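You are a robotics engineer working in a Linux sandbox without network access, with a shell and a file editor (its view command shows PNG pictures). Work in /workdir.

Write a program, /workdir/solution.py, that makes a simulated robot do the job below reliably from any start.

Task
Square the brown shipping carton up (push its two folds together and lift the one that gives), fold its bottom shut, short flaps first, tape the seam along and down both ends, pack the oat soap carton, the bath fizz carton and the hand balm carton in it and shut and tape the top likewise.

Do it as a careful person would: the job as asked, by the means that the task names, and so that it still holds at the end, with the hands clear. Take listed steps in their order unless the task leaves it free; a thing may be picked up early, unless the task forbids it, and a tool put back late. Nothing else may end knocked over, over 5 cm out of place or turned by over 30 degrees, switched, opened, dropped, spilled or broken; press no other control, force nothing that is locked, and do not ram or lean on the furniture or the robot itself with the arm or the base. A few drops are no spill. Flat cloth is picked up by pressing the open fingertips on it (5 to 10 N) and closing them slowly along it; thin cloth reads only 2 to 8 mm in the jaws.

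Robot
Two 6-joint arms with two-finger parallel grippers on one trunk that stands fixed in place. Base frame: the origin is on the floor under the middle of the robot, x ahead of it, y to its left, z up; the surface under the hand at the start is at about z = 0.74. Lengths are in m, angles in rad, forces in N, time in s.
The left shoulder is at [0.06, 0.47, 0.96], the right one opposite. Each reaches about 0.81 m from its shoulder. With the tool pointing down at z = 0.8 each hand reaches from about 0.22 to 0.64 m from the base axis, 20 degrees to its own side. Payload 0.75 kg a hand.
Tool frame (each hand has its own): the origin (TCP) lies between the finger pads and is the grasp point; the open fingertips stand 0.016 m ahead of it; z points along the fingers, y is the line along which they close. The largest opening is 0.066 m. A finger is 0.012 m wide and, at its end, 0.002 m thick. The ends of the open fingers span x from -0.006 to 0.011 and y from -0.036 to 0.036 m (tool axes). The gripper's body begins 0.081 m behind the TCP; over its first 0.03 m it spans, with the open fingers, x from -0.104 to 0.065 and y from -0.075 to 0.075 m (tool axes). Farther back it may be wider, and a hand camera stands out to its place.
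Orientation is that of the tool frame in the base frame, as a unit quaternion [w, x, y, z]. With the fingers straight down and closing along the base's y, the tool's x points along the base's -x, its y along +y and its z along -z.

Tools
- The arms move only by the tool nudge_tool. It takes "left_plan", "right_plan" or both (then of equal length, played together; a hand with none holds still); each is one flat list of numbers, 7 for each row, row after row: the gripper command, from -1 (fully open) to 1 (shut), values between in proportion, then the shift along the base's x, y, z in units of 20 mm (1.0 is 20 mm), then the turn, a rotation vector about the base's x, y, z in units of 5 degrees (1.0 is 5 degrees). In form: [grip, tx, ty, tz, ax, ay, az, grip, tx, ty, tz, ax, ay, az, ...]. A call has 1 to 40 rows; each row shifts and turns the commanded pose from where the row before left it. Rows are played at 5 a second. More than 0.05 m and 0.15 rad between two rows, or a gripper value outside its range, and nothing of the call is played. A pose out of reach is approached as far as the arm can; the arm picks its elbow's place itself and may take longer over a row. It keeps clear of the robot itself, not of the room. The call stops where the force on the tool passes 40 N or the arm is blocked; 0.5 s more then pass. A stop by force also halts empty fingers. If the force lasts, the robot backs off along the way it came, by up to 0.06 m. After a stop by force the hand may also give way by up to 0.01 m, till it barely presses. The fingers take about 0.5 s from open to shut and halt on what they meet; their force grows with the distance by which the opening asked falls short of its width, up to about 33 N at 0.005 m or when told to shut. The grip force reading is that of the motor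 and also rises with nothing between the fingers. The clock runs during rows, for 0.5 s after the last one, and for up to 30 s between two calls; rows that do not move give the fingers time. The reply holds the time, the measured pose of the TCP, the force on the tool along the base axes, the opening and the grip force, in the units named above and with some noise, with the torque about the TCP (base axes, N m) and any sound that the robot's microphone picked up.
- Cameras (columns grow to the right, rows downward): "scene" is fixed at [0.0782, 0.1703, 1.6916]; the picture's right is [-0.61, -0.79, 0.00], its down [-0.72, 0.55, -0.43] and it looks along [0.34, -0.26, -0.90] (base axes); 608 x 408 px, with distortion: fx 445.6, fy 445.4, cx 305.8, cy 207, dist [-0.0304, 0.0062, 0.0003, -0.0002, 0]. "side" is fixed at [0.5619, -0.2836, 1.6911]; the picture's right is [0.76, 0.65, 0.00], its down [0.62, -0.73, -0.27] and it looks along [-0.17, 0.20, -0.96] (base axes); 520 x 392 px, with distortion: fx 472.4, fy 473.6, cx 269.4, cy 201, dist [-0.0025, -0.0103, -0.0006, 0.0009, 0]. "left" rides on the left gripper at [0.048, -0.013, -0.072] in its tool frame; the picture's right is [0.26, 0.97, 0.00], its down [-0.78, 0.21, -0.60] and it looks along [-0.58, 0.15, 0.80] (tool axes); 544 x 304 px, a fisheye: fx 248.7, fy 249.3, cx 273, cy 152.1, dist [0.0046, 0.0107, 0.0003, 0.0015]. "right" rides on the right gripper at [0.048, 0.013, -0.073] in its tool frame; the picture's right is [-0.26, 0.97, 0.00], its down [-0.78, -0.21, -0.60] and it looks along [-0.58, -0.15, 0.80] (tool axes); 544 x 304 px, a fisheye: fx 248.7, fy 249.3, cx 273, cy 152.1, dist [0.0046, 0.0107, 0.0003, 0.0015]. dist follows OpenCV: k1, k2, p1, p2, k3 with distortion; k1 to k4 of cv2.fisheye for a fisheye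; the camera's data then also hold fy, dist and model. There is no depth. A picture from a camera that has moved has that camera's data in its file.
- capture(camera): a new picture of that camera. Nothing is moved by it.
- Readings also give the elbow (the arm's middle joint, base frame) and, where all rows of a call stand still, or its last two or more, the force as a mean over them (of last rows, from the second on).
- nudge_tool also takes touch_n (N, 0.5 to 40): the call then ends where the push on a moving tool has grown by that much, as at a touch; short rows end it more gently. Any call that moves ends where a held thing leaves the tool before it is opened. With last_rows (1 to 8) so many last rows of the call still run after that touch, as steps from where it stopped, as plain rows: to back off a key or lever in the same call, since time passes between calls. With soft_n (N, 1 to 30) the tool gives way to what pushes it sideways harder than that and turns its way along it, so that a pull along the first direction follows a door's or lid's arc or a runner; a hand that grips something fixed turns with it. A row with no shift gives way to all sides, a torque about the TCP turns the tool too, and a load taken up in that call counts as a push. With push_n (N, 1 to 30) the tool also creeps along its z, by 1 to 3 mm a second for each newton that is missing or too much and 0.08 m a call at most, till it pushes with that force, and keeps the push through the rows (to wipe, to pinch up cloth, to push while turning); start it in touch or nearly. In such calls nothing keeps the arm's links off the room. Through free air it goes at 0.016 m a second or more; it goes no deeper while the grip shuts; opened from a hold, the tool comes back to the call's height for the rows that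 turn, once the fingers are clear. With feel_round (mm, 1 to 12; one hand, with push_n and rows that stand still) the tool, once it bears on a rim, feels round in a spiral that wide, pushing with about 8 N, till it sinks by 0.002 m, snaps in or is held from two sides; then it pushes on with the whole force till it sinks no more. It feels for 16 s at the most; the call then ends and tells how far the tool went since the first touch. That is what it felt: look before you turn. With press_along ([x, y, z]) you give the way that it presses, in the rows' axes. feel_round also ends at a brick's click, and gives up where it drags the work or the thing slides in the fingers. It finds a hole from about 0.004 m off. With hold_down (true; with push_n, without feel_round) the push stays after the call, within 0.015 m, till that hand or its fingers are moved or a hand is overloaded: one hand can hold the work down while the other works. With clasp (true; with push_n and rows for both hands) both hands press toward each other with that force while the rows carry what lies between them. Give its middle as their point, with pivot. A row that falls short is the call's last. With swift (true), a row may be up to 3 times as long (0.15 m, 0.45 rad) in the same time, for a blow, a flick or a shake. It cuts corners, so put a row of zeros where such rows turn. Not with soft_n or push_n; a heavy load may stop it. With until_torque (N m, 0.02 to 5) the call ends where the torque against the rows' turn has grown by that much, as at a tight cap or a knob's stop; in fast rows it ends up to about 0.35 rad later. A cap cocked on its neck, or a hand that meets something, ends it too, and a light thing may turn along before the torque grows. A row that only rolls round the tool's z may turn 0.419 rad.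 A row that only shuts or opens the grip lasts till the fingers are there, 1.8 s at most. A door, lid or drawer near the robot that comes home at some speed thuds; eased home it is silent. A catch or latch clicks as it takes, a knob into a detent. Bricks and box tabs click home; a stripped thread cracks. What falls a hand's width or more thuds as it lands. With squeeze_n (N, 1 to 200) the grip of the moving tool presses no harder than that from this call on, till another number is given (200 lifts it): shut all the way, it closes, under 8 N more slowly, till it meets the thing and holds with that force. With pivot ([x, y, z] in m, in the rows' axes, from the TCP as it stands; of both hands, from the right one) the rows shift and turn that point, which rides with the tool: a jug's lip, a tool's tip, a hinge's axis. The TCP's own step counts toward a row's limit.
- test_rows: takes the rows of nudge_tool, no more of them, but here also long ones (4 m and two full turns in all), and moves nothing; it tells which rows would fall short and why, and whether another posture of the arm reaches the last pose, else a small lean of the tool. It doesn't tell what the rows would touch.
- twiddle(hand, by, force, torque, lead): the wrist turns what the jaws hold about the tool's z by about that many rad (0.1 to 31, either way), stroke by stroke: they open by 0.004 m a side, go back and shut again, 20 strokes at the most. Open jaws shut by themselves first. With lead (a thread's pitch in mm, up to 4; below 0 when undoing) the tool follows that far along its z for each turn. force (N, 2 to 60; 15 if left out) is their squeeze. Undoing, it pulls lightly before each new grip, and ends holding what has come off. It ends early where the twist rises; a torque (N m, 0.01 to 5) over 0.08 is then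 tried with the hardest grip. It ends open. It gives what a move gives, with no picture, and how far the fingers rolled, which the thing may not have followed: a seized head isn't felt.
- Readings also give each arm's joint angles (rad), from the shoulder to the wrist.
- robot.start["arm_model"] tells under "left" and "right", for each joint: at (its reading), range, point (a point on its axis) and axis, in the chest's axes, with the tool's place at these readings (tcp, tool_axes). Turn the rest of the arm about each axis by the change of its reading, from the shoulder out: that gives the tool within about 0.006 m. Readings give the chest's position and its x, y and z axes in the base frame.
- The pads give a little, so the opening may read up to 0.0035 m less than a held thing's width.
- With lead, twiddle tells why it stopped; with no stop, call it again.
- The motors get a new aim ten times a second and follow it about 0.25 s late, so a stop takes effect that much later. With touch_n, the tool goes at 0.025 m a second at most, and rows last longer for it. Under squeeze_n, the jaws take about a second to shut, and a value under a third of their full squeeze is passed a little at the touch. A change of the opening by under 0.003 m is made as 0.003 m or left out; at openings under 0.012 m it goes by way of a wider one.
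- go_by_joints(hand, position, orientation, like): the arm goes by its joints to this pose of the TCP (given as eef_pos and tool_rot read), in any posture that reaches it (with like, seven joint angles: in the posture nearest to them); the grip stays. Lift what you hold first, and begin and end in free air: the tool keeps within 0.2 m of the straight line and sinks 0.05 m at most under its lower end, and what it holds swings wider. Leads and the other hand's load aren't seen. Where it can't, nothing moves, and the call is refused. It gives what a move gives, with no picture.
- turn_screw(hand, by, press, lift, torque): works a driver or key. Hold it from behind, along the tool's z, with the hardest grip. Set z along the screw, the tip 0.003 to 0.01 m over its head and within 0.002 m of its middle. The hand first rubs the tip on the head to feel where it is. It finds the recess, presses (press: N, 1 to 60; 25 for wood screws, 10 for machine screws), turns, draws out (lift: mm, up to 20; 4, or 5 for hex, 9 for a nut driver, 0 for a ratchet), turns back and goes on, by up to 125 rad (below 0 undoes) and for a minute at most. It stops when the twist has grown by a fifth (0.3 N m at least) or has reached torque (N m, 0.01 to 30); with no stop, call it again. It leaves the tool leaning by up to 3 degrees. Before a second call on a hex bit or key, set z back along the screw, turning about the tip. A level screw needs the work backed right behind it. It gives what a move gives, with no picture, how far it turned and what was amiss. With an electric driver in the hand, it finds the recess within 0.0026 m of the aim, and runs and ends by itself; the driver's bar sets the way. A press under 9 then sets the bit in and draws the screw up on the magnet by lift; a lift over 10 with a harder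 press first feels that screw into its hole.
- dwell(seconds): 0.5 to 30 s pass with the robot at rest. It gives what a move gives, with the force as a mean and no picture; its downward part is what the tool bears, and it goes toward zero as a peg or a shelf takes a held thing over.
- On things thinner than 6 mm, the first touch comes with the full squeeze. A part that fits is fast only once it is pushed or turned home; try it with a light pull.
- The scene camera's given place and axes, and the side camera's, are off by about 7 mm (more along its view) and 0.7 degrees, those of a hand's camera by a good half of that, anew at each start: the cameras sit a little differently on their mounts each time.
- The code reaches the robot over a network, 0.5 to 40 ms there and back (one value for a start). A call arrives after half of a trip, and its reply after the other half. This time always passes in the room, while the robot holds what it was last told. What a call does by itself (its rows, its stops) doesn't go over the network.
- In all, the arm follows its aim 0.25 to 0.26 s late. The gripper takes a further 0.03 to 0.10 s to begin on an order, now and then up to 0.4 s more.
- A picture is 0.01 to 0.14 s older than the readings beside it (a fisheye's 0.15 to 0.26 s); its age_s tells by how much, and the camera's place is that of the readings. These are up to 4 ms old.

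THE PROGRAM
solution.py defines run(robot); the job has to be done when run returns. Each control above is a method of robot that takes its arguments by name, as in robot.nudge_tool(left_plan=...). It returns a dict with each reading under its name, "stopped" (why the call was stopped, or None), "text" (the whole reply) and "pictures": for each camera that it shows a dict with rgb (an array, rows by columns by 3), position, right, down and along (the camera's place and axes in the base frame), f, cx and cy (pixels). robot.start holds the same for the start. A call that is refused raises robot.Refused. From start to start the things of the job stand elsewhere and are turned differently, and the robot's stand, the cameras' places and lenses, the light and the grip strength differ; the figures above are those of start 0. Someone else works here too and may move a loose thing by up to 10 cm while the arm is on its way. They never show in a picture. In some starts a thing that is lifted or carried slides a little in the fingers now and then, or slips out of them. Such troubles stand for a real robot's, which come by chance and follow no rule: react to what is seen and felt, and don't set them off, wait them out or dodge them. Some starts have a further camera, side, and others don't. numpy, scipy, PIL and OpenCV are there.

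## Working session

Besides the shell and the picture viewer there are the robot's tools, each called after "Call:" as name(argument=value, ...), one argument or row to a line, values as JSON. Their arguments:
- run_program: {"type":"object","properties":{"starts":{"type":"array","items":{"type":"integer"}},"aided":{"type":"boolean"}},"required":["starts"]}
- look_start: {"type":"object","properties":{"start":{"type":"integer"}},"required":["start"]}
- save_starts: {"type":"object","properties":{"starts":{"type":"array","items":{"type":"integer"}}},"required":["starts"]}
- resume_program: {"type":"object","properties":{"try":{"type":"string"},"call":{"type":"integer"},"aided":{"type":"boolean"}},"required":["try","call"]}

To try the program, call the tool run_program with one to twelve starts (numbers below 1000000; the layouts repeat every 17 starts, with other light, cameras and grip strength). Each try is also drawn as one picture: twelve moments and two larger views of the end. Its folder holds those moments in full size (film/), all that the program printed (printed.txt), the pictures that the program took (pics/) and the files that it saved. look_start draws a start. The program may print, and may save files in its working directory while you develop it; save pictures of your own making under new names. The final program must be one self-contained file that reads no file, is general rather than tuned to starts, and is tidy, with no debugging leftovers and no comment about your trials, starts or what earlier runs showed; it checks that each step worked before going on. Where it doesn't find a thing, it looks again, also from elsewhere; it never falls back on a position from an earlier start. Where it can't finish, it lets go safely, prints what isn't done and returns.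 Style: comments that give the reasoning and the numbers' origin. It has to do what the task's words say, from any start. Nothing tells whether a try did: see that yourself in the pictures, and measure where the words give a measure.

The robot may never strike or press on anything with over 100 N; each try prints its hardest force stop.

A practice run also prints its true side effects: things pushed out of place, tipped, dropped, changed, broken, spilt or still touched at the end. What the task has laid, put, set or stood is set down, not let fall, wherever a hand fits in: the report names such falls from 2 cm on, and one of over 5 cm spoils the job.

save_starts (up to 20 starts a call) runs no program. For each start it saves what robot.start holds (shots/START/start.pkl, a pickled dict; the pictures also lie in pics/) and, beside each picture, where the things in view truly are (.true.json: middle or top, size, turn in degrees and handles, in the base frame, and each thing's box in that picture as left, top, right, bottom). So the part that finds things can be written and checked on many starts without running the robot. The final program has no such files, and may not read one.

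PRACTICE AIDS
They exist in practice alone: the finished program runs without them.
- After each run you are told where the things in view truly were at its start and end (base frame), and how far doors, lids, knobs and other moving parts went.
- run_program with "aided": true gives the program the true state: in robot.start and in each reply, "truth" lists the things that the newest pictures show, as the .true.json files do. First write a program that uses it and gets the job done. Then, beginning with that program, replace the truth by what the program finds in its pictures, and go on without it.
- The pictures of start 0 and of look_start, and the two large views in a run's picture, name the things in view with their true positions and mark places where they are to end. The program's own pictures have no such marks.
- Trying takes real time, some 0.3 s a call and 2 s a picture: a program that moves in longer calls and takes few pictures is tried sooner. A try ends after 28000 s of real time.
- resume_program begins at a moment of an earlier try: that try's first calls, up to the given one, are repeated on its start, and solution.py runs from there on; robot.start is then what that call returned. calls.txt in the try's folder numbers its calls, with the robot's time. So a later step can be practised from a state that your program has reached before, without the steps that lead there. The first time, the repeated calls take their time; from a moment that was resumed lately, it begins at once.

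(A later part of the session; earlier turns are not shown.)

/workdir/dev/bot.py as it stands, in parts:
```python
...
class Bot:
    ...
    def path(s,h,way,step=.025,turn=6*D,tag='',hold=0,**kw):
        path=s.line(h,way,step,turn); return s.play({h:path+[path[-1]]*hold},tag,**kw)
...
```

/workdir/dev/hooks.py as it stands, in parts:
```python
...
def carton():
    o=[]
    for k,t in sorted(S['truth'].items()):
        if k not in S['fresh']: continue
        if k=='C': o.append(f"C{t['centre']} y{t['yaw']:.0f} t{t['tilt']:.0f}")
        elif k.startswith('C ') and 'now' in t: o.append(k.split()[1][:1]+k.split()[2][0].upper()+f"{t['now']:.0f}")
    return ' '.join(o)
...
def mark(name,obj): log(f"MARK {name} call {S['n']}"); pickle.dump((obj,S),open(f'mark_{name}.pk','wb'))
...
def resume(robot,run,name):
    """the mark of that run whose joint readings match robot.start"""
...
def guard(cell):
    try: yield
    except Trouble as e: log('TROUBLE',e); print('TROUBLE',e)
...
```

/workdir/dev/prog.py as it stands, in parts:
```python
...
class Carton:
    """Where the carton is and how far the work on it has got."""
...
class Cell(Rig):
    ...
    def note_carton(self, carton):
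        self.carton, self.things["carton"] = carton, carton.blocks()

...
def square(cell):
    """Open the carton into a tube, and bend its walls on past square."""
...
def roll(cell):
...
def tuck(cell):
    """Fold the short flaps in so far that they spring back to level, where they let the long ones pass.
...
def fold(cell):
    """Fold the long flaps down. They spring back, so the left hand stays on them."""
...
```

```bash
cd /workdir && cat dev/hooks.py dev/ld.py dev/lay2.py dev/sites.py dev/sim.py build.py st lg vv; cat solution.py
```

```text
"""dev only: logging, saved views, marks"""
import prog,pickle,time,os,traceback,sys
from prog import *
np.set_printoptions(precision=4,suppress=True,linewidth=200)
S=dict(n=0,truth={},fresh=set(),t=0,views=0)
LOG=open('log.txt','a')
def log(*a): print(*a,file=LOG); LOG.flush()
def f(v,n=0): return '['+' '.join(f'{a:.{n}f}' for a in np.atleast_1d(v))+']'
def state(a): return f"{a.name[0]}{f(a.tip,3)} e{f((a.tip-a.aim.tip)*1e3)}{f(turn_of(a.frame.R@a.aim.R.T)/DEG)} F{f(a.force)} w{a.gap*1e3:.0f}"
def who():
    fr=sys._getframe(2)
    while fr.f_code.co_name in('move','call','travel','trim','grip','park','__init__','<lambda>','<genexpr>','<listcomp>') and fr.f_back: fr=fr.f_back
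    return f'{fr.f_code.co_name}:{fr.f_lineno}'
def carton():
    o=[]
    for k,t in sorted(S['truth'].items()):
        if k not in S['fresh']: continue
        if k=='C': o.append(f"C{t['centre']} y{t['yaw']:.0f} t{t['tilt']:.0f}")
        elif k.startswith('C ') and 'now' in t: o.append(k.split()[1][:1]+k.split()[2][0].upper()+f"{t['now']:.0f}")
    return ' '.join(o)
_call=Rig.call
def call(s,control,**k):
    w=who()
    try: r=_call(s,control,**k)
    except Trouble as e: log('REFUSED',w,e); raise
    S['n']+=1; S['t']=r.get('time',S['t']); S['fresh']=set()
    for t in r.get('truth') or []: n=t['name'].replace('brown shipping carton','C').strip(); S['truth'][n]=t; S['fresh'].add(n)
    arms=[a for a in s.arms if a.name+'_plan' in k or k.get('hand')==a.name]
    extra=[l for l in r['text'].split('\n') if not l.startswith(('left_','right_','chest','time','left joints','right joints','stop'))] if control!='capture' else [carton()]
    log(f"#{S['n']} {control[:2]} {w} t{S['t']:.0f}",' | '.join(state(a) for a in arms),r.get('stopped') or '',*extra)
    return r
Rig.call=call
Rig.__getstate__=lambda s:{k:v for k,v in s.__dict__.items() if k!='robot'}
_init=View.__init__
def init(s,rig,arm,*a,**k):
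    _init(s,rig,arm,*a,**k); s.truth={n:S['truth'][n] for n in S['fresh']}; s.n=S['n']; s.lag=(arm.q-arm.wanted,arm.slack.copy()); s.miss=arm.tip-arm.aim.tip
    pickle.dump(s,open(f"v{S['n']:04d}_{arm.name}.pkl",'wb'))
View.__init__=init
def peek(rig,cam='scene'):
    r=rig.call('capture',camera=cam); cv2.imwrite(f"s{S['n']:04d}.png",r['pictures'][cam]['rgb'][...,::-1])
def mark(name,obj): log(f"MARK {name} call {S['n']}"); pickle.dump((obj,S),open(f'mark_{name}.pk','wb'))
def unmark(path):
    obj,s=pickle.load(open(path,'rb')); S.update(s); return obj
import glob,contextlib
def resume(robot,run,name):
    """the mark of that run whose joint readings match robot.start"""
    best=None
    for p in glob.glob(f'/workdir/runs/{run}*/mark_{name}.pk'):
        c,s=pickle.load(open(p,'rb'))
        d=sum(np.abs(np.delete(robot.start[a.name+'_joint angles'],2)-a.angles).sum() for a in c.arms)
        if best is None or d<best[0]: best=(d,c,s,p)
    d,c,s,p=best; S.update(s); c.robot=robot; log('resume',p,round(d,4)); assert d<.05
    c.things['platform']=Rig(robot).things['platform']
    return c
@contextlib.contextmanager
def guard(cell):
    try: yield
    except Trouble as e: log('TROUBLE',e); print('TROUBLE',e)
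_fc=prog.find_carton
def truth_site(T,posture):
    t=T.get('C')
    if not t: return None
    F=on_table(*t['centre'][:2],t['yaw']*DEG)
    return F if posture in('flat','lying') else F@Frame(.077*Y,np.eye(3))
def find_carton(views,expected,*a,**k):
    t=time.time(); r=_fc(views,expected,*a,**k); c=r[0]; T=truth_site(S['truth'],c.posture)
    log(f"   find {c.posture} n{len(views)} {a} found {r[1]:.2f} at {f(c.frame.p[:2]*1e3)} {c.frame.yaw/DEG:.1f} off {f(expected.frame.local(c.frame.p)[:2]*1e3)} {wrapped(c.frame.yaw-expected.frame.yaw)/DEG:.1f}",f"truth {f(T.local(c.frame.p)[:2]*1e3)} {wrapped(c.frame.yaw-T.yaw,np.pi)/DEG:.1f}" if T else '',f'h{r[2]*1e3:.1f} skew {c.skew/DEG:.1f} flaps {f(c.flaps/DEG)} {time.time()-t:.1f}s'); return r
prog.find_carton=find_carton
import sys,os; sys.path.insert(0,'/workdir/dev'); os.makedirs('/tmp/dry',exist_ok=True); os.chdir('/tmp/dry')
from hooks import *
import glob
def rundirs(r): return sorted(glob.glob(f'/workdir/runs/{r}*'))
def last(): return sorted(glob.glob('/workdir/runs/*'),key=os.path.getmtime)[-1]
def load(d,name='survey'): return pickle.load(open(f'{d}/mark_{name}.pk','rb'))[0]
def views_of(d,lo=0,hi=9999): return [pickle.load(open(p,'rb')) for p in sorted(glob.glob(d+'/v0*.pkl')) if lo<=int(p.split('/')[-1][1:5])<=hi]
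def truth_of(views): return {k:t for v in views for k,t in v.truth.items()}
def sheet(ims,cols,scale=1,name='/workdir/v/m.png'):
    ims=[cv2.resize(i,None,fx=scale,fy=scale,interpolation=cv2.INTER_AREA if scale<1 else cv2.INTER_CUBIC) for i in ims]
    H=max(i.shape[0] for i in ims);W=max(i.shape[1] for i in ims)
    ims=[cv2.copyMakeBorder(i,0,H-i.shape[0],0,W-i.shape[1],0) for i in ims]
    while len(ims)%cols: ims.append(np.zeros_like(ims[0]))
    cv2.imwrite(name,np.vstack([np.hstack(ims[i:i+cols]) for i in range(0,len(ims),cols)]))
def bgr(v,label=None):
    im=v.rgb[...,::-1].copy()
    if label is not None: cv2.putText(im,str(label),(4,16),0,.55,(0,255,255),1)
    return im
def survey_data():
    for d in rundirs('042')+rundirs('043'):
        rig,views,P=load(d)
        for v in views: v.develop()
        yield d.split('start')[-1],rig,views,P,truth_of(views)
def fr(t): return Frame(vec(*t['centre']),Rz(t['yaw']*DEG))
def draw(v,shape,scale=1.5,im=None,col=(0,0,255),behind=()):
    if im is None: im=cv2.resize(v.rgb[...,::-1],None,fx=scale,fy=scale,interpolation=cv2.INTER_CUBIC)
    P=points_on(shape,*stations(shape,.005))[0]
    P=P[~hidden(v.eye.p,P,np.array([*shape,*behind]))&(v.eye.local(P)[:,2]>.02)]
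    for u in v.pixels(P): cv2.circle(im,tuple(int(round(c*16)) for c in (u+.5)*scale-.5),12,col,-1,cv2.LINE_AA,4)
    return im
def why(cell,needs,site):
    o=[]
    for n_,way in enumerate(needs.ways):
        arm=way.arm; e,style,b=cell.judge(way,site); aims=[a.within(site,*style) for a in way.aims]
        room,b=arm.best_bend(aims); q=np.array([arm.solve(a.tip,a.R,b) for a in aims])-arm.errors[:6]
        m=np.minimum(q-LOWEST,HIGHEST-q); m[:,4]=np.minimum(m[:,4],abs(q[:,4])); k,j=np.unravel_index(m.argmin(),m.shape)
        w=[(room/10/DEG,f'{arm.name[0]}{n_}.{k}q{j+1}')]
        for k,a in enumerate(aims):
            P=arm.shape(arm.solve(a.tip,a.R,b),a.gap,bare=.03)
            w+=[(clearance(P,B)/.015,f'{arm.name[0]}{n_}.{k}-{n[:5]}') for n,B in cell.things.items() if n not in way.touches]
        o.append(min(w))
    o+=[(clearance(site.world(needs.swept),B)/.015,f'C-{n[:5]}') for n,B in cell.things.items() if n not in ('carton','table')]
    return ' '.join(f'{n}:{e:.1f}' for e,n in sorted(o)[:3] if e<1) or 'ok'
def fs(F): return f'({F.p[0]*1e3:.0f} {F.p[1]*1e3:.0f} {F.yaw/DEG:.0f})'
def plan_view(cell,extra=(),name='/workdir/v/m.png',ret=False):
    im=np.full((600,900,3),255,np.uint8); px=lambda p:(int(350-p[1]*700),int(600-p[0]*700))
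    for n,B in cell.things.items():
        if n=='table': continue
        for b in B:
            for p in b.skin(.01):
                if p[2]>.735: cv2.circle(im,px(p),0,(0,0,0) if p[2]<.77 else(190,190,190),-1)
    for P,col in extra:
        for p in P: cv2.circle(im,px(p),1,col,-1)
    if ret: return im
    cv2.imwrite(name,im)
import pickle
from prog import *
from sim import Sim
DB=pickle.load(open('/workdir/dev/layouts.pk','rb'))
def setup(i):
    cell=Cell(Sim()); things,cell.carton,cell.gun=DB[i]; cell.things={**things,'platform':cell.things['platform']}; cell.note_carton(Carton(cell.carton.frame)); return cell
exec(open('/workdir/dev/ld.py').read())
from lay2 import *
def mock_bring(cell,needs,means=clasping,least=.15,tag=''):
    o=''
    for _ in range(5):
        now=cell.ease(needs,cell.carton.frame)
        site,best=choose_site(cell,needs,means) if now<.7 else (None,0)
        if now>max(least,.6*best) or best<least: break
        cell.note_carton(cell.carton.but(frame=site)); o+='>'
    e=cell.ease(needs,cell.carton.frame)
    print(f' {tag}{o}{fs(cell.carton.frame)} {e:.2f}',why(cell,needs,cell.carton.frame) if e<.5 else '',f'[best {best:.2f}]' if e<least else '',end='',flush=True); return e>least
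for i in map(int,sys.argv[1:]):
    cell=setup(i); print(i,end=':'); t=time.time()
    n=squaring_needs(cell)
    if not mock_bring(cell,n,dragging,.4,'sq'):
        mock_bring(cell,Needs(clasping(cell,cell.carton.frame),Carton(BASE).outline(),n.usual),dragging,tag='dr'); mock_bring(cell,n,tag='sq')
    cell.note_carton(Carton(cell.carton.frame,'lying',skew=5*DEG)); mock_bring(cell,rolling(cell),tag='roll')
    cell.note_carton(Carton(cell.carton.frame@Frame(vec(.007,-.02,0),np.eye(3)),'bottom up')); mock_bring(cell,closing_needs(cell),tag='close')
    cell.note_carton(cell.carton.but(flaps=SHUT)); mock_bring(cell,rolling(cell),tag='turn')
    cell.note_carton(Carton(cell.carton.frame,'upright')); mock_bring(cell,closing_needs(cell),tag='close')
    print(f' {time.time()-t:.0f}s')
"""a robot that does just what it is told (for dry runs)"""
from prog import *
class Sim:
    class Refused(Exception): pass
    def __init__(s,rig=None):
        s.arms=[Arm('left'),Arm('right')]; s.gap={}
        for i,a in enumerate(s.arms):
            a.angles=rig.arms[i].angles.copy() if rig else a.solve(vec(.33,-.15*a.side,1.),DOWN); a.ordered=rig.arms[i].ordered if rig else a.links(a.angles)[0]; a.gap=rig.arms[i].gap if rig else .066
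        s.start=s.reply()
    def reply(s):
        r={'time':0,'stopped':None,'text':''}
        for a in s.arms: r.update({a.name+'_eef_pos':tcp_of(a.links(a.angles)[0]),a.name+'_wrist_force':[0,0,0],a.name+'_width':a.gap,a.name+'_joint angles':np.insert(a.angles,2,0)})
        return r
    def nudge_tool(s,**k):
        for a in s.arms:
            rows=np.reshape(k.get(a.name+'_plan',[]),(-1,7)); assert len(rows)<=40
            for row in rows:
                assert length(row[1:4])*.02<.05 and length(row[4:])*5*DEG<.15,row
                R=turned(row[4:]*5*DEG)@a.ordered.R; a.ordered=Frame(tcp_of(a.ordered)+row[1:4]*.02+.016*R[:,2],R); a.gap=(1-row[0])*.033
                a.angles=min((a.solve(a.ordered.p,R,b) for b in (1,-1)),key=lambda q:np.abs(q-a.angles).sum())
        return s.reply()
    def dwell(s,**k): return s.reply()
    def go_by_joints(s,hand,position,orientation,like):
        a=s.arms[hand=='right']; a.angles=np.delete(like,2); a.ordered=a.links(a.angles)[0]; return s.reply()
    def capture(s,camera): return dict(s.reply(),pictures={camera:dict(rgb=np.zeros((304,544,3),np.uint8),f=249,fy=249,cx=273,cy=152,dist=[0]*4)})
#!/usr/bin/env python3
"""build.py final -> solution.py = src/*.py ; build.py -> only dev/prog.py"""
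import glob,sys
s='\n\n\n'.join(open(f).read().strip('\n') for f in sorted(glob.glob('/workdir/src/*.py')))+'\n'
open('/workdir/dev/prog.py','w').write(s)
if sys.argv[1:]==['final']: open('/workdir/solution.py','w').write(s)
#!/bin/bash
# compact log: drop the gun state
W=${W:-170} /workdir/lg | grep -v 'nu init'
#!/bin/bash
d=$(ls -d /workdir/runs/* | sort | tail -1); cut -c1-${W:-200} $d/log.txt | ${1:-cat}
#!/usr/bin/env python3
# vv lo hi [cols] [scale] [run]: montage of saved views (and scene peeks) of the last run
import sys
exec(open('/workdir/dev/ld.py').read())
a=sys.argv[1:]; d=rundirs(a[4])[0] if len(a)>4 else sorted(glob.glob('/workdir/runs/*'))[-1]
it=[(v.n,bgr(v,f'{v.n} {v.arm.name}')) for v in views_of(d,int(a[0]),int(a[1]))]
it+=[(n,cv2.putText(cv2.imread(p),str(n),(4,16),0,.55,(0,255,255),1)) for p in glob.glob(d+'/s0*.png') for n in [int(p[-8:-4])] if int(a[0])<=n<=int(a[1])]
sheet([i for _,i in sorted(it,key=lambda x:x[0])],int(a[2]) if len(a)>2 else 3,float(a[3]) if len(a)>3 else .8)
import sys; sys.path.insert(0,'/workdir/dev')
from hooks import *
def run(robot):
    cell=resume(robot,'044','stock')
    cell.note_carton(Carton(cell.carton.frame))
    with guard(cell):
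        square(cell); mark('square',cell)
```

```bash
cd /workdir && ls runs | tail -22 && tail -3 runs/054*/calls.txt && cat > solution.py <<'E'
import sys; sys.path.insert(0,'/workdir/dev')
from hooks import *
def run(robot):
    cell=resume(robot,'044','stock')
    cell.note_carton(Carton(cell.carton.frame))
    with guard(cell):
        square(cell); mark('square',cell)
        roll(cell); mark('stood',cell)
        tuck(cell); mark('tucked',cell)
        st=fold(cell); mark('folded',(cell,st))
E
./build.py
```

```text
043_start15
043_start2
043_start3
043_start5
043_start6
043_start7
043_start9
044_start10
044_start13
044_start14
044_start16
044_start8
045_start13
046_start13
047_start13
048_start13
049_start13
050_start13
051_start13
052_start13
053_start13
054_start13
127 167.3 s go_by_joints
128 168.5 s nudge_tool
129 168.5 s capture
```

Call:
resume_program(
  try="044_start8",
  call=67,
  aided=true,
)

```text
start 8: the program ran to its end; ended at 284 s after 145 calls; force stops 0; side effects: none; picture: runs/055_start8/film.png
truly, at the start (base frame, m): brown shipping carton middle [0.401, -0.083, 0.742], turned -76.0 degrees; oat soap carton middle [0.41, 0.243, 0.764], turned -52.0 degrees; brown shipping carton inside top [0.358, -0.094, 0.818], turned -76.0 degrees; bath fizz carton middle [0.484, 0.281, 0.768], turned -52.0 degrees; hand balm carton middle [0.545, 0.334, 0.765], turned -52.0 degrees; green work board middle [0.48, 0.284, 0.744], turned -52.0 degrees; brown shipping carton left bottom flap middle [0.31, -0.069, 0.748], turned to 0.0 degrees (shut 90.0, open 0.0); brown shipping carton front bottom flap middle [0.315, -0.104, 0.742], turned to 0.0 degrees (shut 90.0, open 0.0); brown shipping carton left wall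 middle [0.392, -0.049, 0.748], turned to 2.0 degrees (shut 90.0, open 0.0); brown shipping carton left top flap middle [0.475, -0.028, 0.748], turned to 0.0 degrees (shut 90.0, open 0.0); brown shipping carton back bottom flap middle [0.351, -0.25, 0.751], turned to 0.0 degrees (shut 90.0, open 0.0); brown shipping carton front top flap middle [0.487, -0.062, 0.742], turned to 0.0 degrees (shut 90.0, open 0.0); brown shipping carton back wall middle [0.437, -0.228, 0.751], turned to 178.0 degrees (shut 90.0, open 0.0); brown shipping carton right bottom flap middle [0.363, -0.283, 0.744], turned to -0.0 degrees (shut 90.0, open 0.0); brown shipping carton right wall middle [0.446, -0.263, 0.744], turned to 2.0 degrees (shut 90.0, open 0.0); brown shipping carton back top flap middle [0.523, -0.207, 0.751], turned to 0.0 degrees (shut 90.0, open 0.0)
truly, at the end (base frame, m): brown shipping carton middle [0.299, -0.204, 0.866], turned -34.0 degrees; oat soap carton middle [0.41, 0.243, 0.764], turned -52.0 degrees; brown shipping carton inside top [0.342, -0.14, 0.911], turned -34.0 degrees; bath fizz carton middle [0.484, 0.281, 0.768], turned -52.0 degrees; hand balm carton middle [0.545, 0.334, 0.765], turned -52.0 degrees; brown shipping carton front bottom flap middle [0.299, -0.204, 0.955], turned to 0.0 degrees (shut 90.0, open 0.0); brown shipping carton back bottom flap middle [0.39, -0.079, 0.955], turned to 0.0 degrees (shut 90.0, open 0.0); brown shipping carton right bottom flap middle [0.408, -0.181, 0.906], turned to 100.9 degrees (shut 90.0, open 0.0); brown shipping carton left bottom flap middle [0.282, -0.102, 0.906], turned to 100.6 degrees (shut 90.0, open 0.0); brown shipping carton right wall middle [0.438, -0.203, 0.866], turned to 87.4 degrees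 (shut 90.0, open 0.0); brown shipping carton back wall middle [0.39, -0.079, 0.866], turned to 92.6 degrees (shut 90.0, open 0.0); brown shipping carton left wall middle [0.252, -0.079, 0.866], turned to 87.4 degrees (shut 90.0, open 0.0); brown shipping carton front top flap middle [0.3, -0.203, 0.778], turned to 0.8 degrees (shut 90.0, open 0.0); brown shipping carton right top flap middle [0.438, -0.203, 0.782], turned to 0.0 degrees (shut 90.0, open 0.0); brown shipping carton left top flap middle [0.252, -0.079, 0.782], turned to -0.0 degrees (shut 90.0, open 0.0); brown shipping carton back top flap middle [0.389, -0.08, 0.778], turned to 1.3 degrees (shut 90.0, open 0.0)
truly, parts that move: brown shipping carton left bottom flap turns from 90 (shut) to 0 (open) degrees: 0 at the start, 0 to 163.6 on the way, 100.6 at the end; brown shipping carton front bottom flap turns from 90 (shut) to 0 (open) degrees: 0 at the start, 0 to 0 on the way, 0 at the end; brown shipping carton left wall turns from 90 (shut) to 0 (open) degrees: 2 at the start, 2 to 135 on the way, 87.4 at the end; brown shipping carton left top flap turns from 90 (shut) to 0 (open) degrees: 0 at the start, 0 to 0 on the way, -0 at the end; brown shipping carton back bottom flap turns from 90 (shut) to 0 (open) degrees: 0 at the start, 0 to 0 on the way, 0 at the end; brown shipping carton front top flap turns from 90 (shut) to 0 (open) degrees: 0 at the start, 0 to 2.8 on the way, 0.8 at the end; brown shipping carton back wall turns from 90 (shut) to 0 (open) degrees: 178 at the start, 45 to 178 on the way, 92.6 at the end; brown shipping carton right bottom flap turns from 90 (shut) to 0 (open) degrees: -0 at the start, -0 to 164.9 on the way, 100.9 at the end
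TROUBLE the robot refused a move: it found no way there; nothing moved
```

```bash
cd /workdir && W=230 ./st
```

```text
resume /workdir/runs/044_start8/mark_stock.pk 0.0
#68 nu stand_by:1215 t68 l[0.343 0.165 1.067] e[-1 -2 -2][0 0 -1] F[2 -3 -0] w0 
#69 go stand_by:1215 t70 l[0.344 0.083 0.936] e[1 0 2][0 -0 -0] F[1 -0 1] w0 
#70 go stand_by:1215 t72 l[0.364 0.071 0.840] e[1 0 0][0 -0 -0] F[-0 -1 0] w0 
#71 nu stand_by:1215 t73 r[0.301 -0.451 1.032] e[1 -1 2][-0 -1 0] F[0 0 0] w0 
#72 go stand_by:1215 t74 r[0.399 -0.400 0.959] e[-1 -1 -0][-0 0 0] F[-3 0 -0] w0 
#73 go stand_by:1215 t75 r[0.475 -0.359 0.850] e[-1 -1 1][-0 -0 -0] F[-3 0 1] w0 
#75 ca init:36 t76   C[0.401, -0.083, 0.742] y-76 t0 bB0 bT0 bW178 fB0 lB0 lT0 lW2 rB-0 rT-0 rW2
#77 ca init:36 t77   C[0.401, -0.083, 0.742] y-76 t0 bB0 bT0 bW178 fB0 lB0 lT0 lW2 rB-0 rT-0 rW2
   find flat n2 (0.03,) found 0.79 at [403 -80] -75.2 off [3 0] 0.0 truth [-2 3] 0.8 h1.6 skew 0.0 flaps [0 0 0 0] 0.2s
#78 nu prise_open:1351 t80 l[0.370 0.042 0.760] e[-1 1 0][-0 0 -0] F[-1 2 1] w0 | r[0.474 -0.347 0.769] e[0 -1 0][-0 -0 0] F[0 -0 1] w0 
#79 nu prise_open:1352 t82 l[0.371 0.037 0.741] e[-1 1 1][0 0 -0] F[-6 10 13] w0 | r[0.472 -0.347 0.740] e[-2 -1 -0][-0 0 0] F[-2 -2 11] w0 
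#80 nu prise_open:1356 t83 l[0.372 0.036 0.741] e[-2 4 1][0 0 -0] F[-8 11 14] w0 | r[0.469 -0.336 0.745] e[-1 1 -3][-0 0 0] F[3 0 -3] w0 
#81 nu prise_open:1357 t84 r[0.469 -0.336 0.748] e[-2 0 -0][-0 1 0] F[2 0 -3] w0 
#82 nu prise_open:1358 t86 r[0.468 -0.328 0.748] e[-0 -2 0][-0 0 0] F[3 0 -2] w0 
#83 nu squeeze:1345 t87 l[0.374 0.032 0.741] e[0 2 1][0 -0 -0] F[-5 13 7] w0 | r[0.465 -0.328 0.748] e[-4 3 0][0 1 0] F[2 -9 1] w0 
#84 nu squeeze:1345 t89 l[0.375 0.030 0.742] e[1 1 2][-0 -0 -0] F[-5 21 0] w0 | r[0.465 -0.330 0.749] e[-5 2 1][0 1 0] F[6 -18 -0] w0 
#85 nu squeeze:1345 t92 l[0.375 0.031 0.741] e[1 1 1][0 -0 0] F[-3 11 4] w0 | r[0.466 -0.315 0.806] e[-2 8 6][1 0 1] F[3 -11 2] w0 
#86 nu square:1380 t99 l[0.375 0.030 0.741] e[1 0 1][-0 -0 0] F[1 2 6] w0 | r[0.435 -0.202 0.895] e[-2 6 3][-0 -0 1] F[3 -2 -1] w0 
#87 nu square:1380 t102 l[0.375 0.030 0.741] e[1 0 1][-0 -0 0] F[1 0 2] w0 | r[0.430 -0.195 0.893] e[-4 4 -0][-0 0 1] F[2 -2 18] w0 
#88 nu bear:438 t103 r[0.430 -0.195 0.893] e[-4 5 -0][-0 0 1] F[1 -4 22] w0 
#89 nu square:1387 t107 l[0.351 0.117 0.987] e[0 1 -3][0 0 0] F[-0 -1 -2] w0 
#90 nu square:1388 t114 r[0.401 -0.083 0.851] e[-3 1 1][-0 0 0] F[-4 -6 13] w0 
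#91 nu square:1388 t119 r[0.401 -0.082 0.851] e[-3 2 1][-0 0 1] F[-3 -5 11] w0 
#92 nu square:1390 t124 r[0.450 -0.257 0.940] e[-0 -1 -1][-0 0 0] F[-1 -0 -2] w0 
#93 nu look:1133 t126 l[0.352 0.118 0.992] e[1 1 2][-0 -0 -0] F[0 0 -1] w66 
#94 go look:1133 t127 l[0.330 0.034 1.012] e[-1 1 -1][1 -0 -0] F[-3 2 -1] w66 
#96 ca init:36 t128   C[0.407, -0.08, 0.742] y-76 t0 bB0 bT0 bW89 fB0 lB0 lT0 lW91 rB-0 rT-0 rW91
#97 nu look:1133 t129 r[0.449 -0.258 0.941] e[-0 -2 0][-0 0 0] F[0 -0 -1] w66 
#98 go look:1133 t130 r[0.419 -0.259 0.983] e[0 -0 0][-0 -0 -0] F[-4 -0 -0] w66 
#100 ca init:36 t131   C[0.407, -0.08, 0.742] y-76 t0 bB0 bT0 bW89 fB0 lB0 lT0 lW91 rB-0 rT-0 rW91
   find lying n2 (0.12,) found 0.75 at [411 -74] -75.1 off [-4 9] 0.0 truth [-5 5] 0.9 h0.5 skew -1.7 flaps [0 0 0 0] 0.2s
MARK square call 100
#101 nu stand_by:1215 t133 l[0.330 0.032 1.014] e[-1 -1 1][-0 0 -0] F[-0 -0 0] w0 
#102 go stand_by:1215 t134 l[0.465 0.094 0.931] e[0 0 -0][1 -0 -0] F[0 0 1] w0 
#103 go stand_by:1215 t136 l[0.349 0.082 0.917] e[0 0 -2][0 0 0] F[0 -0 1] w0 
#104 nu stand_by:1215 t137 r[0.419 -0.259 0.983] e[0 -1 0][-0 -0 0] F[-2 -1 0] w0 
#105 go stand_by:1215 t140 r[0.432 -0.236 0.918] e[-0 -1 -1][-0 -0 0] F[1 -0 1] w0 
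#107 ca init:36 t141   C[0.407, -0.08, 0.742] y-76 t0 bB0 bT0 bW89 fB0 fT0 lB0 lT0 lW91 rB-0 rT-0 rW91
#109 ca init:36 t142   C[0.407, -0.08, 0.742] y-76 t0 bB0 bT0 bW89 fB0 fT0 lB0 lT0 lW91 rB-0 rT-0 rW91
   find lying n2 (0.03,) found 0.00 at [397 -44] -99.1 off [-33 -5] -24.0 truth [-38 -1] -23.1 h-1.0 skew -1.1 flaps [0 0 0 0] 0.1s
#110 nu look:1133 t143 l[0.347 0.082 0.916] e[-1 1 -3][0 0 -0] F[0 -1 0] w66 
#111 go look:1133 t145 l[0.403 0.096 0.930] e[-1 1 -5][1 0 -0] F[1 0 -1] w66 
#112 go look:1133 t146 l[0.283 0.072 0.961] e[-1 1 -3][0 -0 -0] F[-1 -0 -2] w66 
#114 ca init:36 t147   C[0.407, -0.08, 0.742] y-76 t0 bB0 bT0 bW89 fB0 fT0 lB0 lT0 lW91 rB-0 rT-0 rW91
#115 nu look:1133 t148 r[0.432 -0.236 0.917] e[-0 -1 -2][-0 -0 -0] F[0 -0 1] w66 
#116 go look:1133 t151 r[0.446 -0.257 0.962] e[0 -0 -4][-0 0 0] F[-0 -0 -2] w66 
#118 ca init:36 t152   C[0.407, -0.08, 0.742] y-76 t0 bB0 bT0 bW89 fB0 lB0 lT0 lW91 rB-0 rT-0 rW91
   find lying n4 (0.12,) found 0.71 at [410 -75] -75.3 off [1 -1] -0.1 truth [-4 4] 0.7 h1.2 skew -1.1 flaps [0 0 0 0] 0.3s
#119 nu stand_by:1220 t154 l[0.282 0.070 0.964] e[-1 -1 0][0 0 -0] F[0 -1 -1] w0 
#120 go stand_by:1220 t155 l[0.404 0.096 0.934] e[0 1 -1][0 0 0] F[-0 -1 2] w0 
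#121 go stand_by:1220 t157 l[0.349 0.081 0.918] e[1 1 -1][0 -0 0] F[1 0 1] w0 
#122 nu stand_by:1220 t158 r[0.447 -0.258 0.963] e[1 -1 -2][-0 -0 0] F[-0 0 -2] w0 
#123 go stand_by:1220 t161 r[0.432 -0.237 0.919] e[-0 -0 0][-0 -0 -0] F[0 -0 1] w0 
#124 nu roll:1429 t163 l[0.356 0.046 0.820] e[-2 1 -2][0 0 -0] F[-1 2 2] w0 | r[0.422 -0.203 0.821] e[-1 0 -1][-0 -0 0] F[-2 -0 1] w0 
#125 nu roll:1430 t164 l[0.359 0.046 0.821] e[1 0 -0][-0 0 0] F[-1 1 2] w0 
#126 nu roll:1431 t166 l[0.362 0.031 0.819] e[1 -0 0][-0 -0 0] F[-3 10 1] w0 | r[0.421 -0.191 0.819] e[2 -2 0][-0 -0 -0] F[2 -9 1] w0 
#127 nu roll:1432 t173 l[0.361 0.032 0.886] e[-0 1 -0][-0 0 0] F[-3 9 2] w0 | r[0.419 -0.189 0.887] e[-1 -1 0][-0 0 0] F[-1 -10 0] w0 
#128 nu roll:1433 t177 l[0.352 0.080 0.985] e[3 0 -2][0 -0 0] F[2 -2 -1] w0 | r[0.433 -0.238 0.982] e[1 -1 -4][-0 0 -0] F[1 0 -2] w0 
#129 nu look:1133 t178 l[0.352 0.081 0.984] e[3 1 -3][0 0 0] F[2 -1 -1] w66 
#130 go look:1133 t180 l[0.243 0.038 1.012] e[0 1 -3][0 0 0] F[1 0 -2] w66 
#132 ca init:36 t181   C[0.314, -0.103, 0.866] y-75 t90 bB0 bT0 bW89 fB0 fT1 lB0 lT0 lW91 rB-0 rT-0 rW91
#133 nu look:1133 t182 r[0.433 -0.238 0.984] e[1 -1 -2][-0 0 0] F[1 -0 -2] w66 
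#134 go look:1133 t183 r[0.393 -0.267 1.014] e[1 -1 -1][-0 0 0] F[3 1 -0] w66 
#136 ca init:36 t184   C[0.314, -0.103, 0.866] y-75 t90 bB0 bT0 bW89 fB0 fT1 lB0 lT0 lW91 rB-0 rT-0 rW91
   find bottom up n2 (0.12,) found 0.80 at [390 -79] -74.8 off [-0 -0] 0.5 truth [-4 3] 0.2 h1.4 skew -0.8 flaps [0 0 0 0] 0.2s
MARK stood call 136
#137 nu stand_by:1215 t188 l[0.243 0.037 1.016] e[0 -0 1][-0 -0 0] F[1 -0 -1] w0 
#138 go stand_by:1215 t190 l[0.350 0.071 0.905] e[0 1 0][0 -0 -0] F[-2 2 0] w0 
#139 nu stand_by:1215 t192 r[0.392 -0.267 1.014] e[-0 -1 -1][-0 0 0] F[2 0 -1] w0 
#140 go stand_by:1215 t193 r[0.429 -0.227 0.906] e[-1 1 1][0 0 0] F[-3 -1 0] w0 
#142 ca init:36 t194   C[0.314, -0.103, 0.866] y-75 t90 bB0 bT0 bW89 fB0 fT1 lB0 lT0 lW91 rB-0 rT-0 rW91
#144 ca init:36 t195   C[0.314, -0.103, 0.866] y-75 t90 bB0 bT0 bW89 fB0 fT1 lB0 lT0 lW91 rB-0 rT-0 rW91
   find bottom up n2 (0.03,) found 0.00 at [387 -82] -71.2 off [2 -3] 3.6 truth [-2 -1] 3.8 h1.8 skew 3.0 flaps [0 0 0 0] 0.1s
#145 nu look:1133 t196 l[0.351 0.070 0.906] e[1 -0 1][0 -0 -0] F[-1 1 1] w66 
#146 go look:1133 t198 l[0.277 0.068 0.989] e[1 -0 -2][0 -0 -0] F[0 0 -2] w66 
#147 go look:1133 t198 l[0.349 0.068 1.049] e[2 2 -3][0 0 0] F[0 0 -1] w66 
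#149 ca init:36 t200   C[0.314, -0.103, 0.866] y-75 t90 bB0 bT0 bW89 fB0 fT1 lB0 lT0 lW91 rB-0 rT-0 rW91
#150 nu look:1133 t201 r[0.432 -0.227 0.906] e[1 0 1][-0 -0 0] F[0 -1 0] w66 
#151 go look:1133 t202 r[0.366 -0.280 1.073] e[1 -1 -1][-0 -0 0] F[-1 -0 -2] w66 
#152 go look:1133 t203 r[0.358 -0.229 1.051] e[0 -1 1][-1 -0 0] F[-0 -0 2] w66 
#154 ca init:36 t204   C[0.314, -0.103, 0.866] y-75 t90 bB0 bT0 bW89 fB0 fT1 lB0 lT0 lW91 rB-0 rT-0 rW91
   find bottom up n4 (0.12,) found 0.70 at [391 -80] -74.8 off [1 1] -0.0 truth [-3 3] 0.2 h1.7 skew -0.9 flaps [0 0 0 0] 0.3s
#155 nu stand_by:1220 t206 l[0.349 0.067 1.052] e[3 2 1][0 -0 0] F[1 -1 -2] w0 
#156 go stand_by:1220 t207 l[0.350 0.068 0.906] e[-1 -1 1][-0 -0 -0] F[1 -0 0] w0 
#157 nu stand_by:1220 t208 r[0.357 -0.227 1.050] e[-0 0 -0][-0 -0 0] F[-0 0 1] w0 
#158 go stand_by:1220 t209 r[0.428 -0.225 1.016] e[-1 -1 1][-0 0 -0] F[-2 -1 -1] w0 
#159 go stand_by:1220 t210 r[0.432 -0.229 0.907] e[0 -1 2][-0 -0 0] F[0 0 1] w0 
#160 nu shift:1267 t212 l[0.358 0.045 0.826] e[1 1 1][0 -0 0] F[-1 3 2] w0 | r[0.425 -0.203 0.826] e[0 1 1][-0 -0 -0] F[0 -0 1] w0 
#161 nu shift:1269 t218 l[0.249 -0.066 0.827] e[-3 -2 2][-0 -0 -0] F[-1 2 4] w0 | r[0.443 -0.203 0.828] e[7 -6 3][-0 -0 -1] F[-1 -4 -0] w0 
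#162 nu shift:1270 t220 l[0.219 -0.040 0.899] e[-1 1 -6][1 0 0] F[0 -3 -1] w0 | r[0.469 -0.221 0.900] e[0 -1 -5][-0 1 -0] F[0 0 -1] w0 
#164 ca init:36 t221   C[0.297, -0.198, 0.866] y-36 t90 bB0 bT0 bW91 fB0 fT2 lB12 lT0 lW89 rB2 rT-0 rW89
#166 ca init:36 t222   C[0.297, -0.198, 0.866] y-36 t90 bB0 bT0 bW91 fB0 fT2 lB12 lT0 lW89 rB2 rT-0 rW89
   find bottom up n2 (0.03,) found 0.00 at [343 -139] -33.7 off [4 -8] 1.9 truth [3 -3] 2.3 h1.2 skew 2.5 flaps [0 0 0 0] 0.1s
#167 nu look:1133 t223 l[0.219 -0.041 0.901] e[-1 0 -4][1 -0 0] F[-0 -2 -1] w66 
#168 go look:1133 t225 l[0.184 -0.029 1.045] e[-1 -0 -3][0 0 -0] F[-0 -0 -2] w66 
#169 go look:1133 t226 l[0.226 -0.041 1.050] e[0 0 -3][0 0 0] F[2 -4 1] w66 
#171 ca init:36 t227   C[0.297, -0.198, 0.866] y-36 t90 bB0 bT0 bW91 fB0 fT2 lB12 lT0 lW89 rB2 rT-0 rW89
#172 nu look:1133 t228 r[0.471 -0.222 0.905] e[2 -2 -0][-0 -0 -0] F[1 1 -0] w66 
#173 go look:1133 t229 r[0.418 -0.285 1.109] e[1 -0 -2][-0 0 -0] F[0 0 -1] w66 
#174 go look:1133 t230 r[0.411 -0.277 1.042] e[1 0 -1][-0 0 0] F[4 1 1] w66 
#176 ca init:36 t232   C[0.297, -0.198, 0.866] y-36 t90 bB0 bT0 bW91 fB0 fT2 lB12 lT0 lW89 rB2 rT-0 rW89
   find bottom up n4 (0.12,) found 0.65 at [346 -133] -35.4 off [3 -1] 0.3 truth [1 4] 0.6 h1.6 skew 0.2 flaps [0 0 0 0] 0.3s
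#177 go stand_by:1215 t235 l[0.195 -0.027 1.031] e[-2 -0 1][-0 0 -0] F[-0 4 -1] w66 
#178 go stand_by:1215 t237 r[0.494 -0.239 1.033] e[-1 -0 2][-0 -0 0] F[-4 -1 -2] w66 
#180 ca init:36 t238   C[0.297, -0.198, 0.866] y-36 t90 bB0 bT0 bW91 fB0 fT2 lB12 lT0 lW89 rB2 rT-0 rW89
#182 ca init:36 t239   C[0.297, -0.198, 0.866] y-36 t90 bB0 bT0 bW91 fB0 fT2 lB12 lT0 lW89 rB2 rT-0 rW89
   find bottom up n2 (0.03,) found 0.66 at [345 -133] -34.6 off [-0 -1] 0.8 truth [1 4] 1.4 h1.5 skew 0.6 flaps [0 0 0 0] 0.1s
#183 nu tuck:1510 t241 l[0.214 -0.044 0.953] e[-1 -1 2][-0 0 -0] F[0 -0 1] w66 | r[0.476 -0.224 0.948] e[0 -0 -3][-0 0 0] F[6 2 1] w66 
#184 nu tuck:1511 t242 l[0.215 -0.043 0.950] e[0 0 -0][-0 0 0] F[0 -1 1] w66 | r[0.476 -0.223 0.949] e[0 0 -2][-0 -0 0] F[4 1 -1] w66 
#185 nu tuck:1511 t243 r[0.476 -0.224 0.951] e[-0 -0 -0][-0 -0 0] F[3 2 -1] w66 
#186 nu tuck:1513 t247 l[0.252 -0.070 0.935] e[-3 1 -3][1 -0 -0] F[-4 6 2] w66 | r[0.435 -0.196 0.941] e[-0 -0 3][0 0 -0] F[5 -1 4] w66 
#187 nu tuck:1515 t248 l[0.253 -0.072 0.936] e[-3 -1 -2][0 0 -0] F[-4 6 2] w66 
#188 nu tuck:1513 t251 l[0.264 -0.084 0.904] e[-5 -3 0][-0 1 -0] F[-2 0 4] w66 | r[0.421 -0.185 0.909] e[-1 1 5][0 -1 -0] F[1 2 5] w66 
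#189 nu tuck:1515 t252 l[0.268 -0.080 0.898] e[-1 0 -5][0 0 -0] F[-1 -4 3] w66 | r[0.421 -0.185 0.902] e[-1 1 -1][-0 0 -0] F[-3 -0 4] w66 
#190 nu tuck:1513 t254 l[0.262 -0.074 0.868] e[0 1 -3][0 0 -0] F[2 -4 3] w66 | r[0.430 -0.192 0.869] e[1 -1 -2][-0 0 0] F[-3 1 2] w66 
#191 nu tuck:1517 t256 l[0.272 -0.076 0.873] e[10 -0 6][-1 -1 0] F[0 0 2] w52 | r[0.427 -0.188 0.868] e[-2 3 0][0 0 0] F[0 1 2] w50 
#192 nu tuck:1517 t258 l[0.271 -0.077 0.871] e[7 0 6][-1 -0 0] F[-0 2 -1] w35 | r[0.429 -0.191 0.866] e[2 -2 0][0 0 -0] F[-1 -1 -1] w34 stopped in row 4 (right hand): the held thing left the tool; the commanded pose is now the mea
#193 nu tuck:1517 t260 l[0.261 -0.081 0.872] e[-3 -4 8][-1 -0 -0] F[-0 0 1] w24 | r[0.433 -0.192 0.869] e[6 -3 4][0 -1 -0] F[-2 -1 -2] w24 stopped in row 5 (right hand): the held thing left the tool; the commanded pose is now the 
#194 nu tuck:1517 t261 l[0.258 -0.081 0.870] e[-5 -4 6][-1 0 -1] F[-1 0 -0] w18 | r[0.436 -0.194 0.868] e[8 -4 4][0 -1 -1] F[-2 -1 0] w18 stopped in row 4 (left hand): the held thing left the tool; the commanded pose is now the me
#195 nu tuck:1519 t262 l[0.263 -0.079 0.881] e[2 -4 10][-1 -0 0] F[2 -3 -0] w66 | r[0.432 -0.187 0.880] e[2 4 9][1 -1 0] F[-1 0 -1] w66 
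#196 nu tuck:1520 t266 l[0.270 -0.084 1.025] e[1 -3 14][-2 -0 0] F[-2 6 -2] w66 | r[0.425 -0.184 1.017] e[4 2 7][0 -1 -0] F[0 -0 -1] w66 
#198 ca init:36 t267   C[0.299, -0.204, 0.866] y-34 t90 bB0 bT1 bW93 fB0 fT1 lB101 lT-0 lW87 rB101 rT0 rW87
#200 ca init:36 t268   C[0.299, -0.204, 0.866] y-34 t90 bB0 bT1 bW93 fB0 fT1 lB101 lT-0 lW87 rB101 rT0 rW87
   find bottom up n2 (0.03,) found 0.45 at [344 -138] -34.3 off [2 -5] 0.3 truth [1 3] -0.3 h4.3 skew 2.2 flaps [98 90 0 0] 0.2s
#201 go look:1133 t270 l[0.165 -0.128 1.017] e[-6 -1 -7][1 0 -1] F[0 -6 1] w66 
#203 ca init:36 t271   C[0.299, -0.204, 0.866] y-34 t90 bB0 bT1 bW93 fB0 fT1 lB101 lT-0 lW87 rB101 rT0 rW87
#204 go look:1133 t272 r[0.325 -0.185 1.091] e[-0 3 -1][0 -0 0] F[3 3 1] w66 
#206 ca init:36 t273   C[0.299, -0.204, 0.866] y-34 t90 bB0 bT1 bW93 fB0 fT1 lB101 lT-0 lW87 rB101 rT0 rW87
   find bottom up n4 (0.12,) found 0.71 at [344 -138] -32.6 off [2 -5] 2.0 truth [1 3] 1.4 h2.8 skew 3.4 flaps [99 100 0 0] 0.4s
MARK tucked call 206
#207 nu stand_by:1215 t278 l[0.167 -0.128 1.019] e[-4 -1 -5][0 0 -0] F[0 -3 -0] w0 
#208 go stand_by:1215 t279 l[0.168 -0.126 1.108] e[-3 1 1][-0 -0 -0] F[-0 5 -2] w0 
#209 go stand_by:1215 t281 l[-0.052 -0.232 1.151] e[-2 -1 -10][1 -0 -0] F[0 -3 1] w0 
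#210 go stand_by:1215 t282 l[0.019 -0.110 1.437] e[-1 -2 -4][1 1 -0] F[-1 -4 4] w0 
#211 go stand_by:1215 t284 l[0.266 -0.106 1.274] e[3 1 -4][1 0 1] F[-2 2 -2] w0 
REFUSED stand_by:1215 the robot refused a move: it found no way there; nothing moved
TROUBLE the robot refused a move: it found no way there; nothing moved
```

View /workdir/runs/055_start8/film.png

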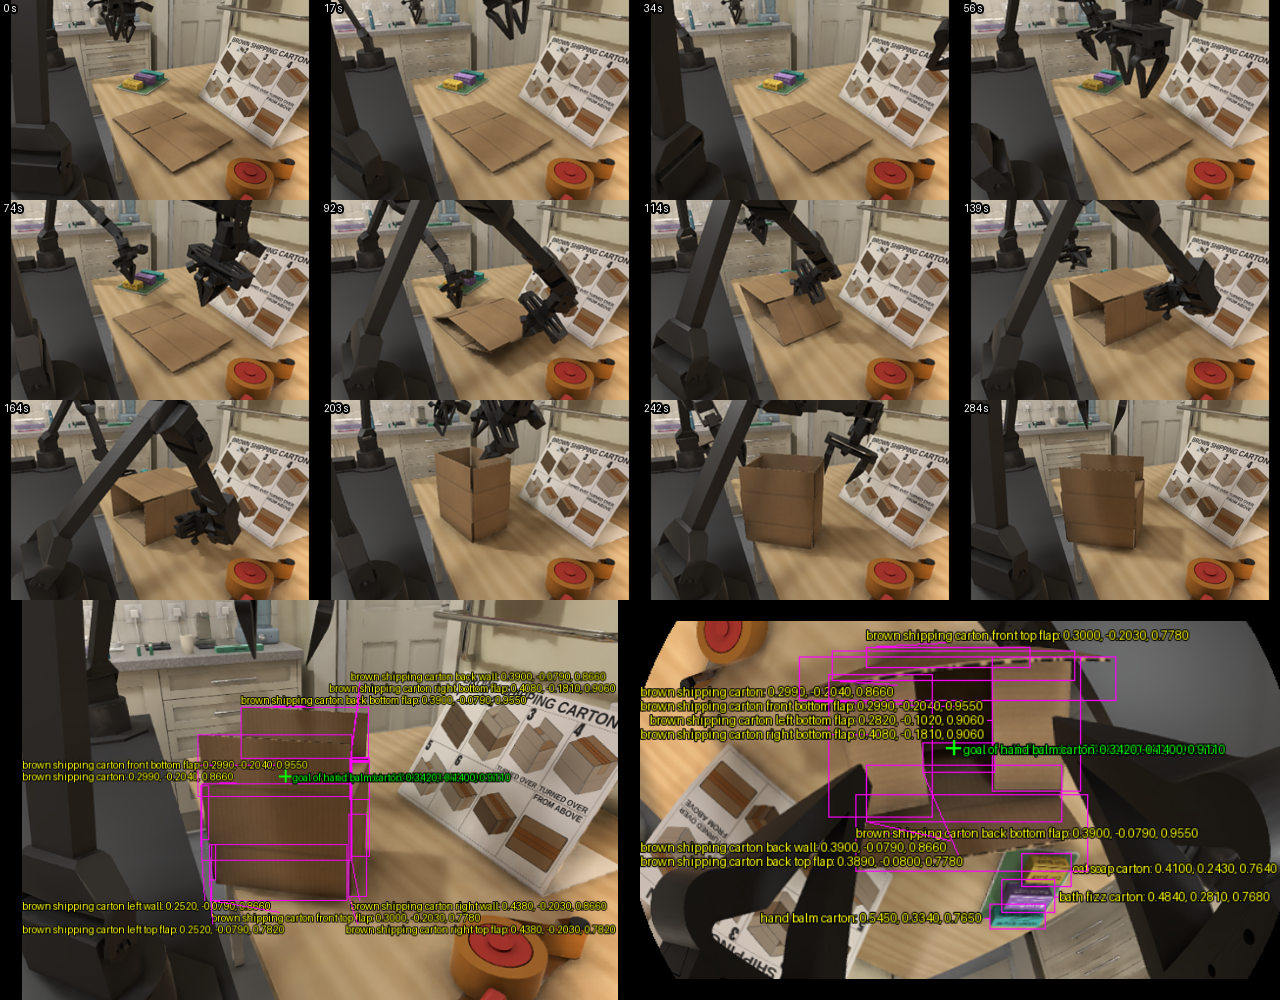

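```bash
cd /workdir && ./vv 96 206 5 0.55
```

```text
(no output)
```

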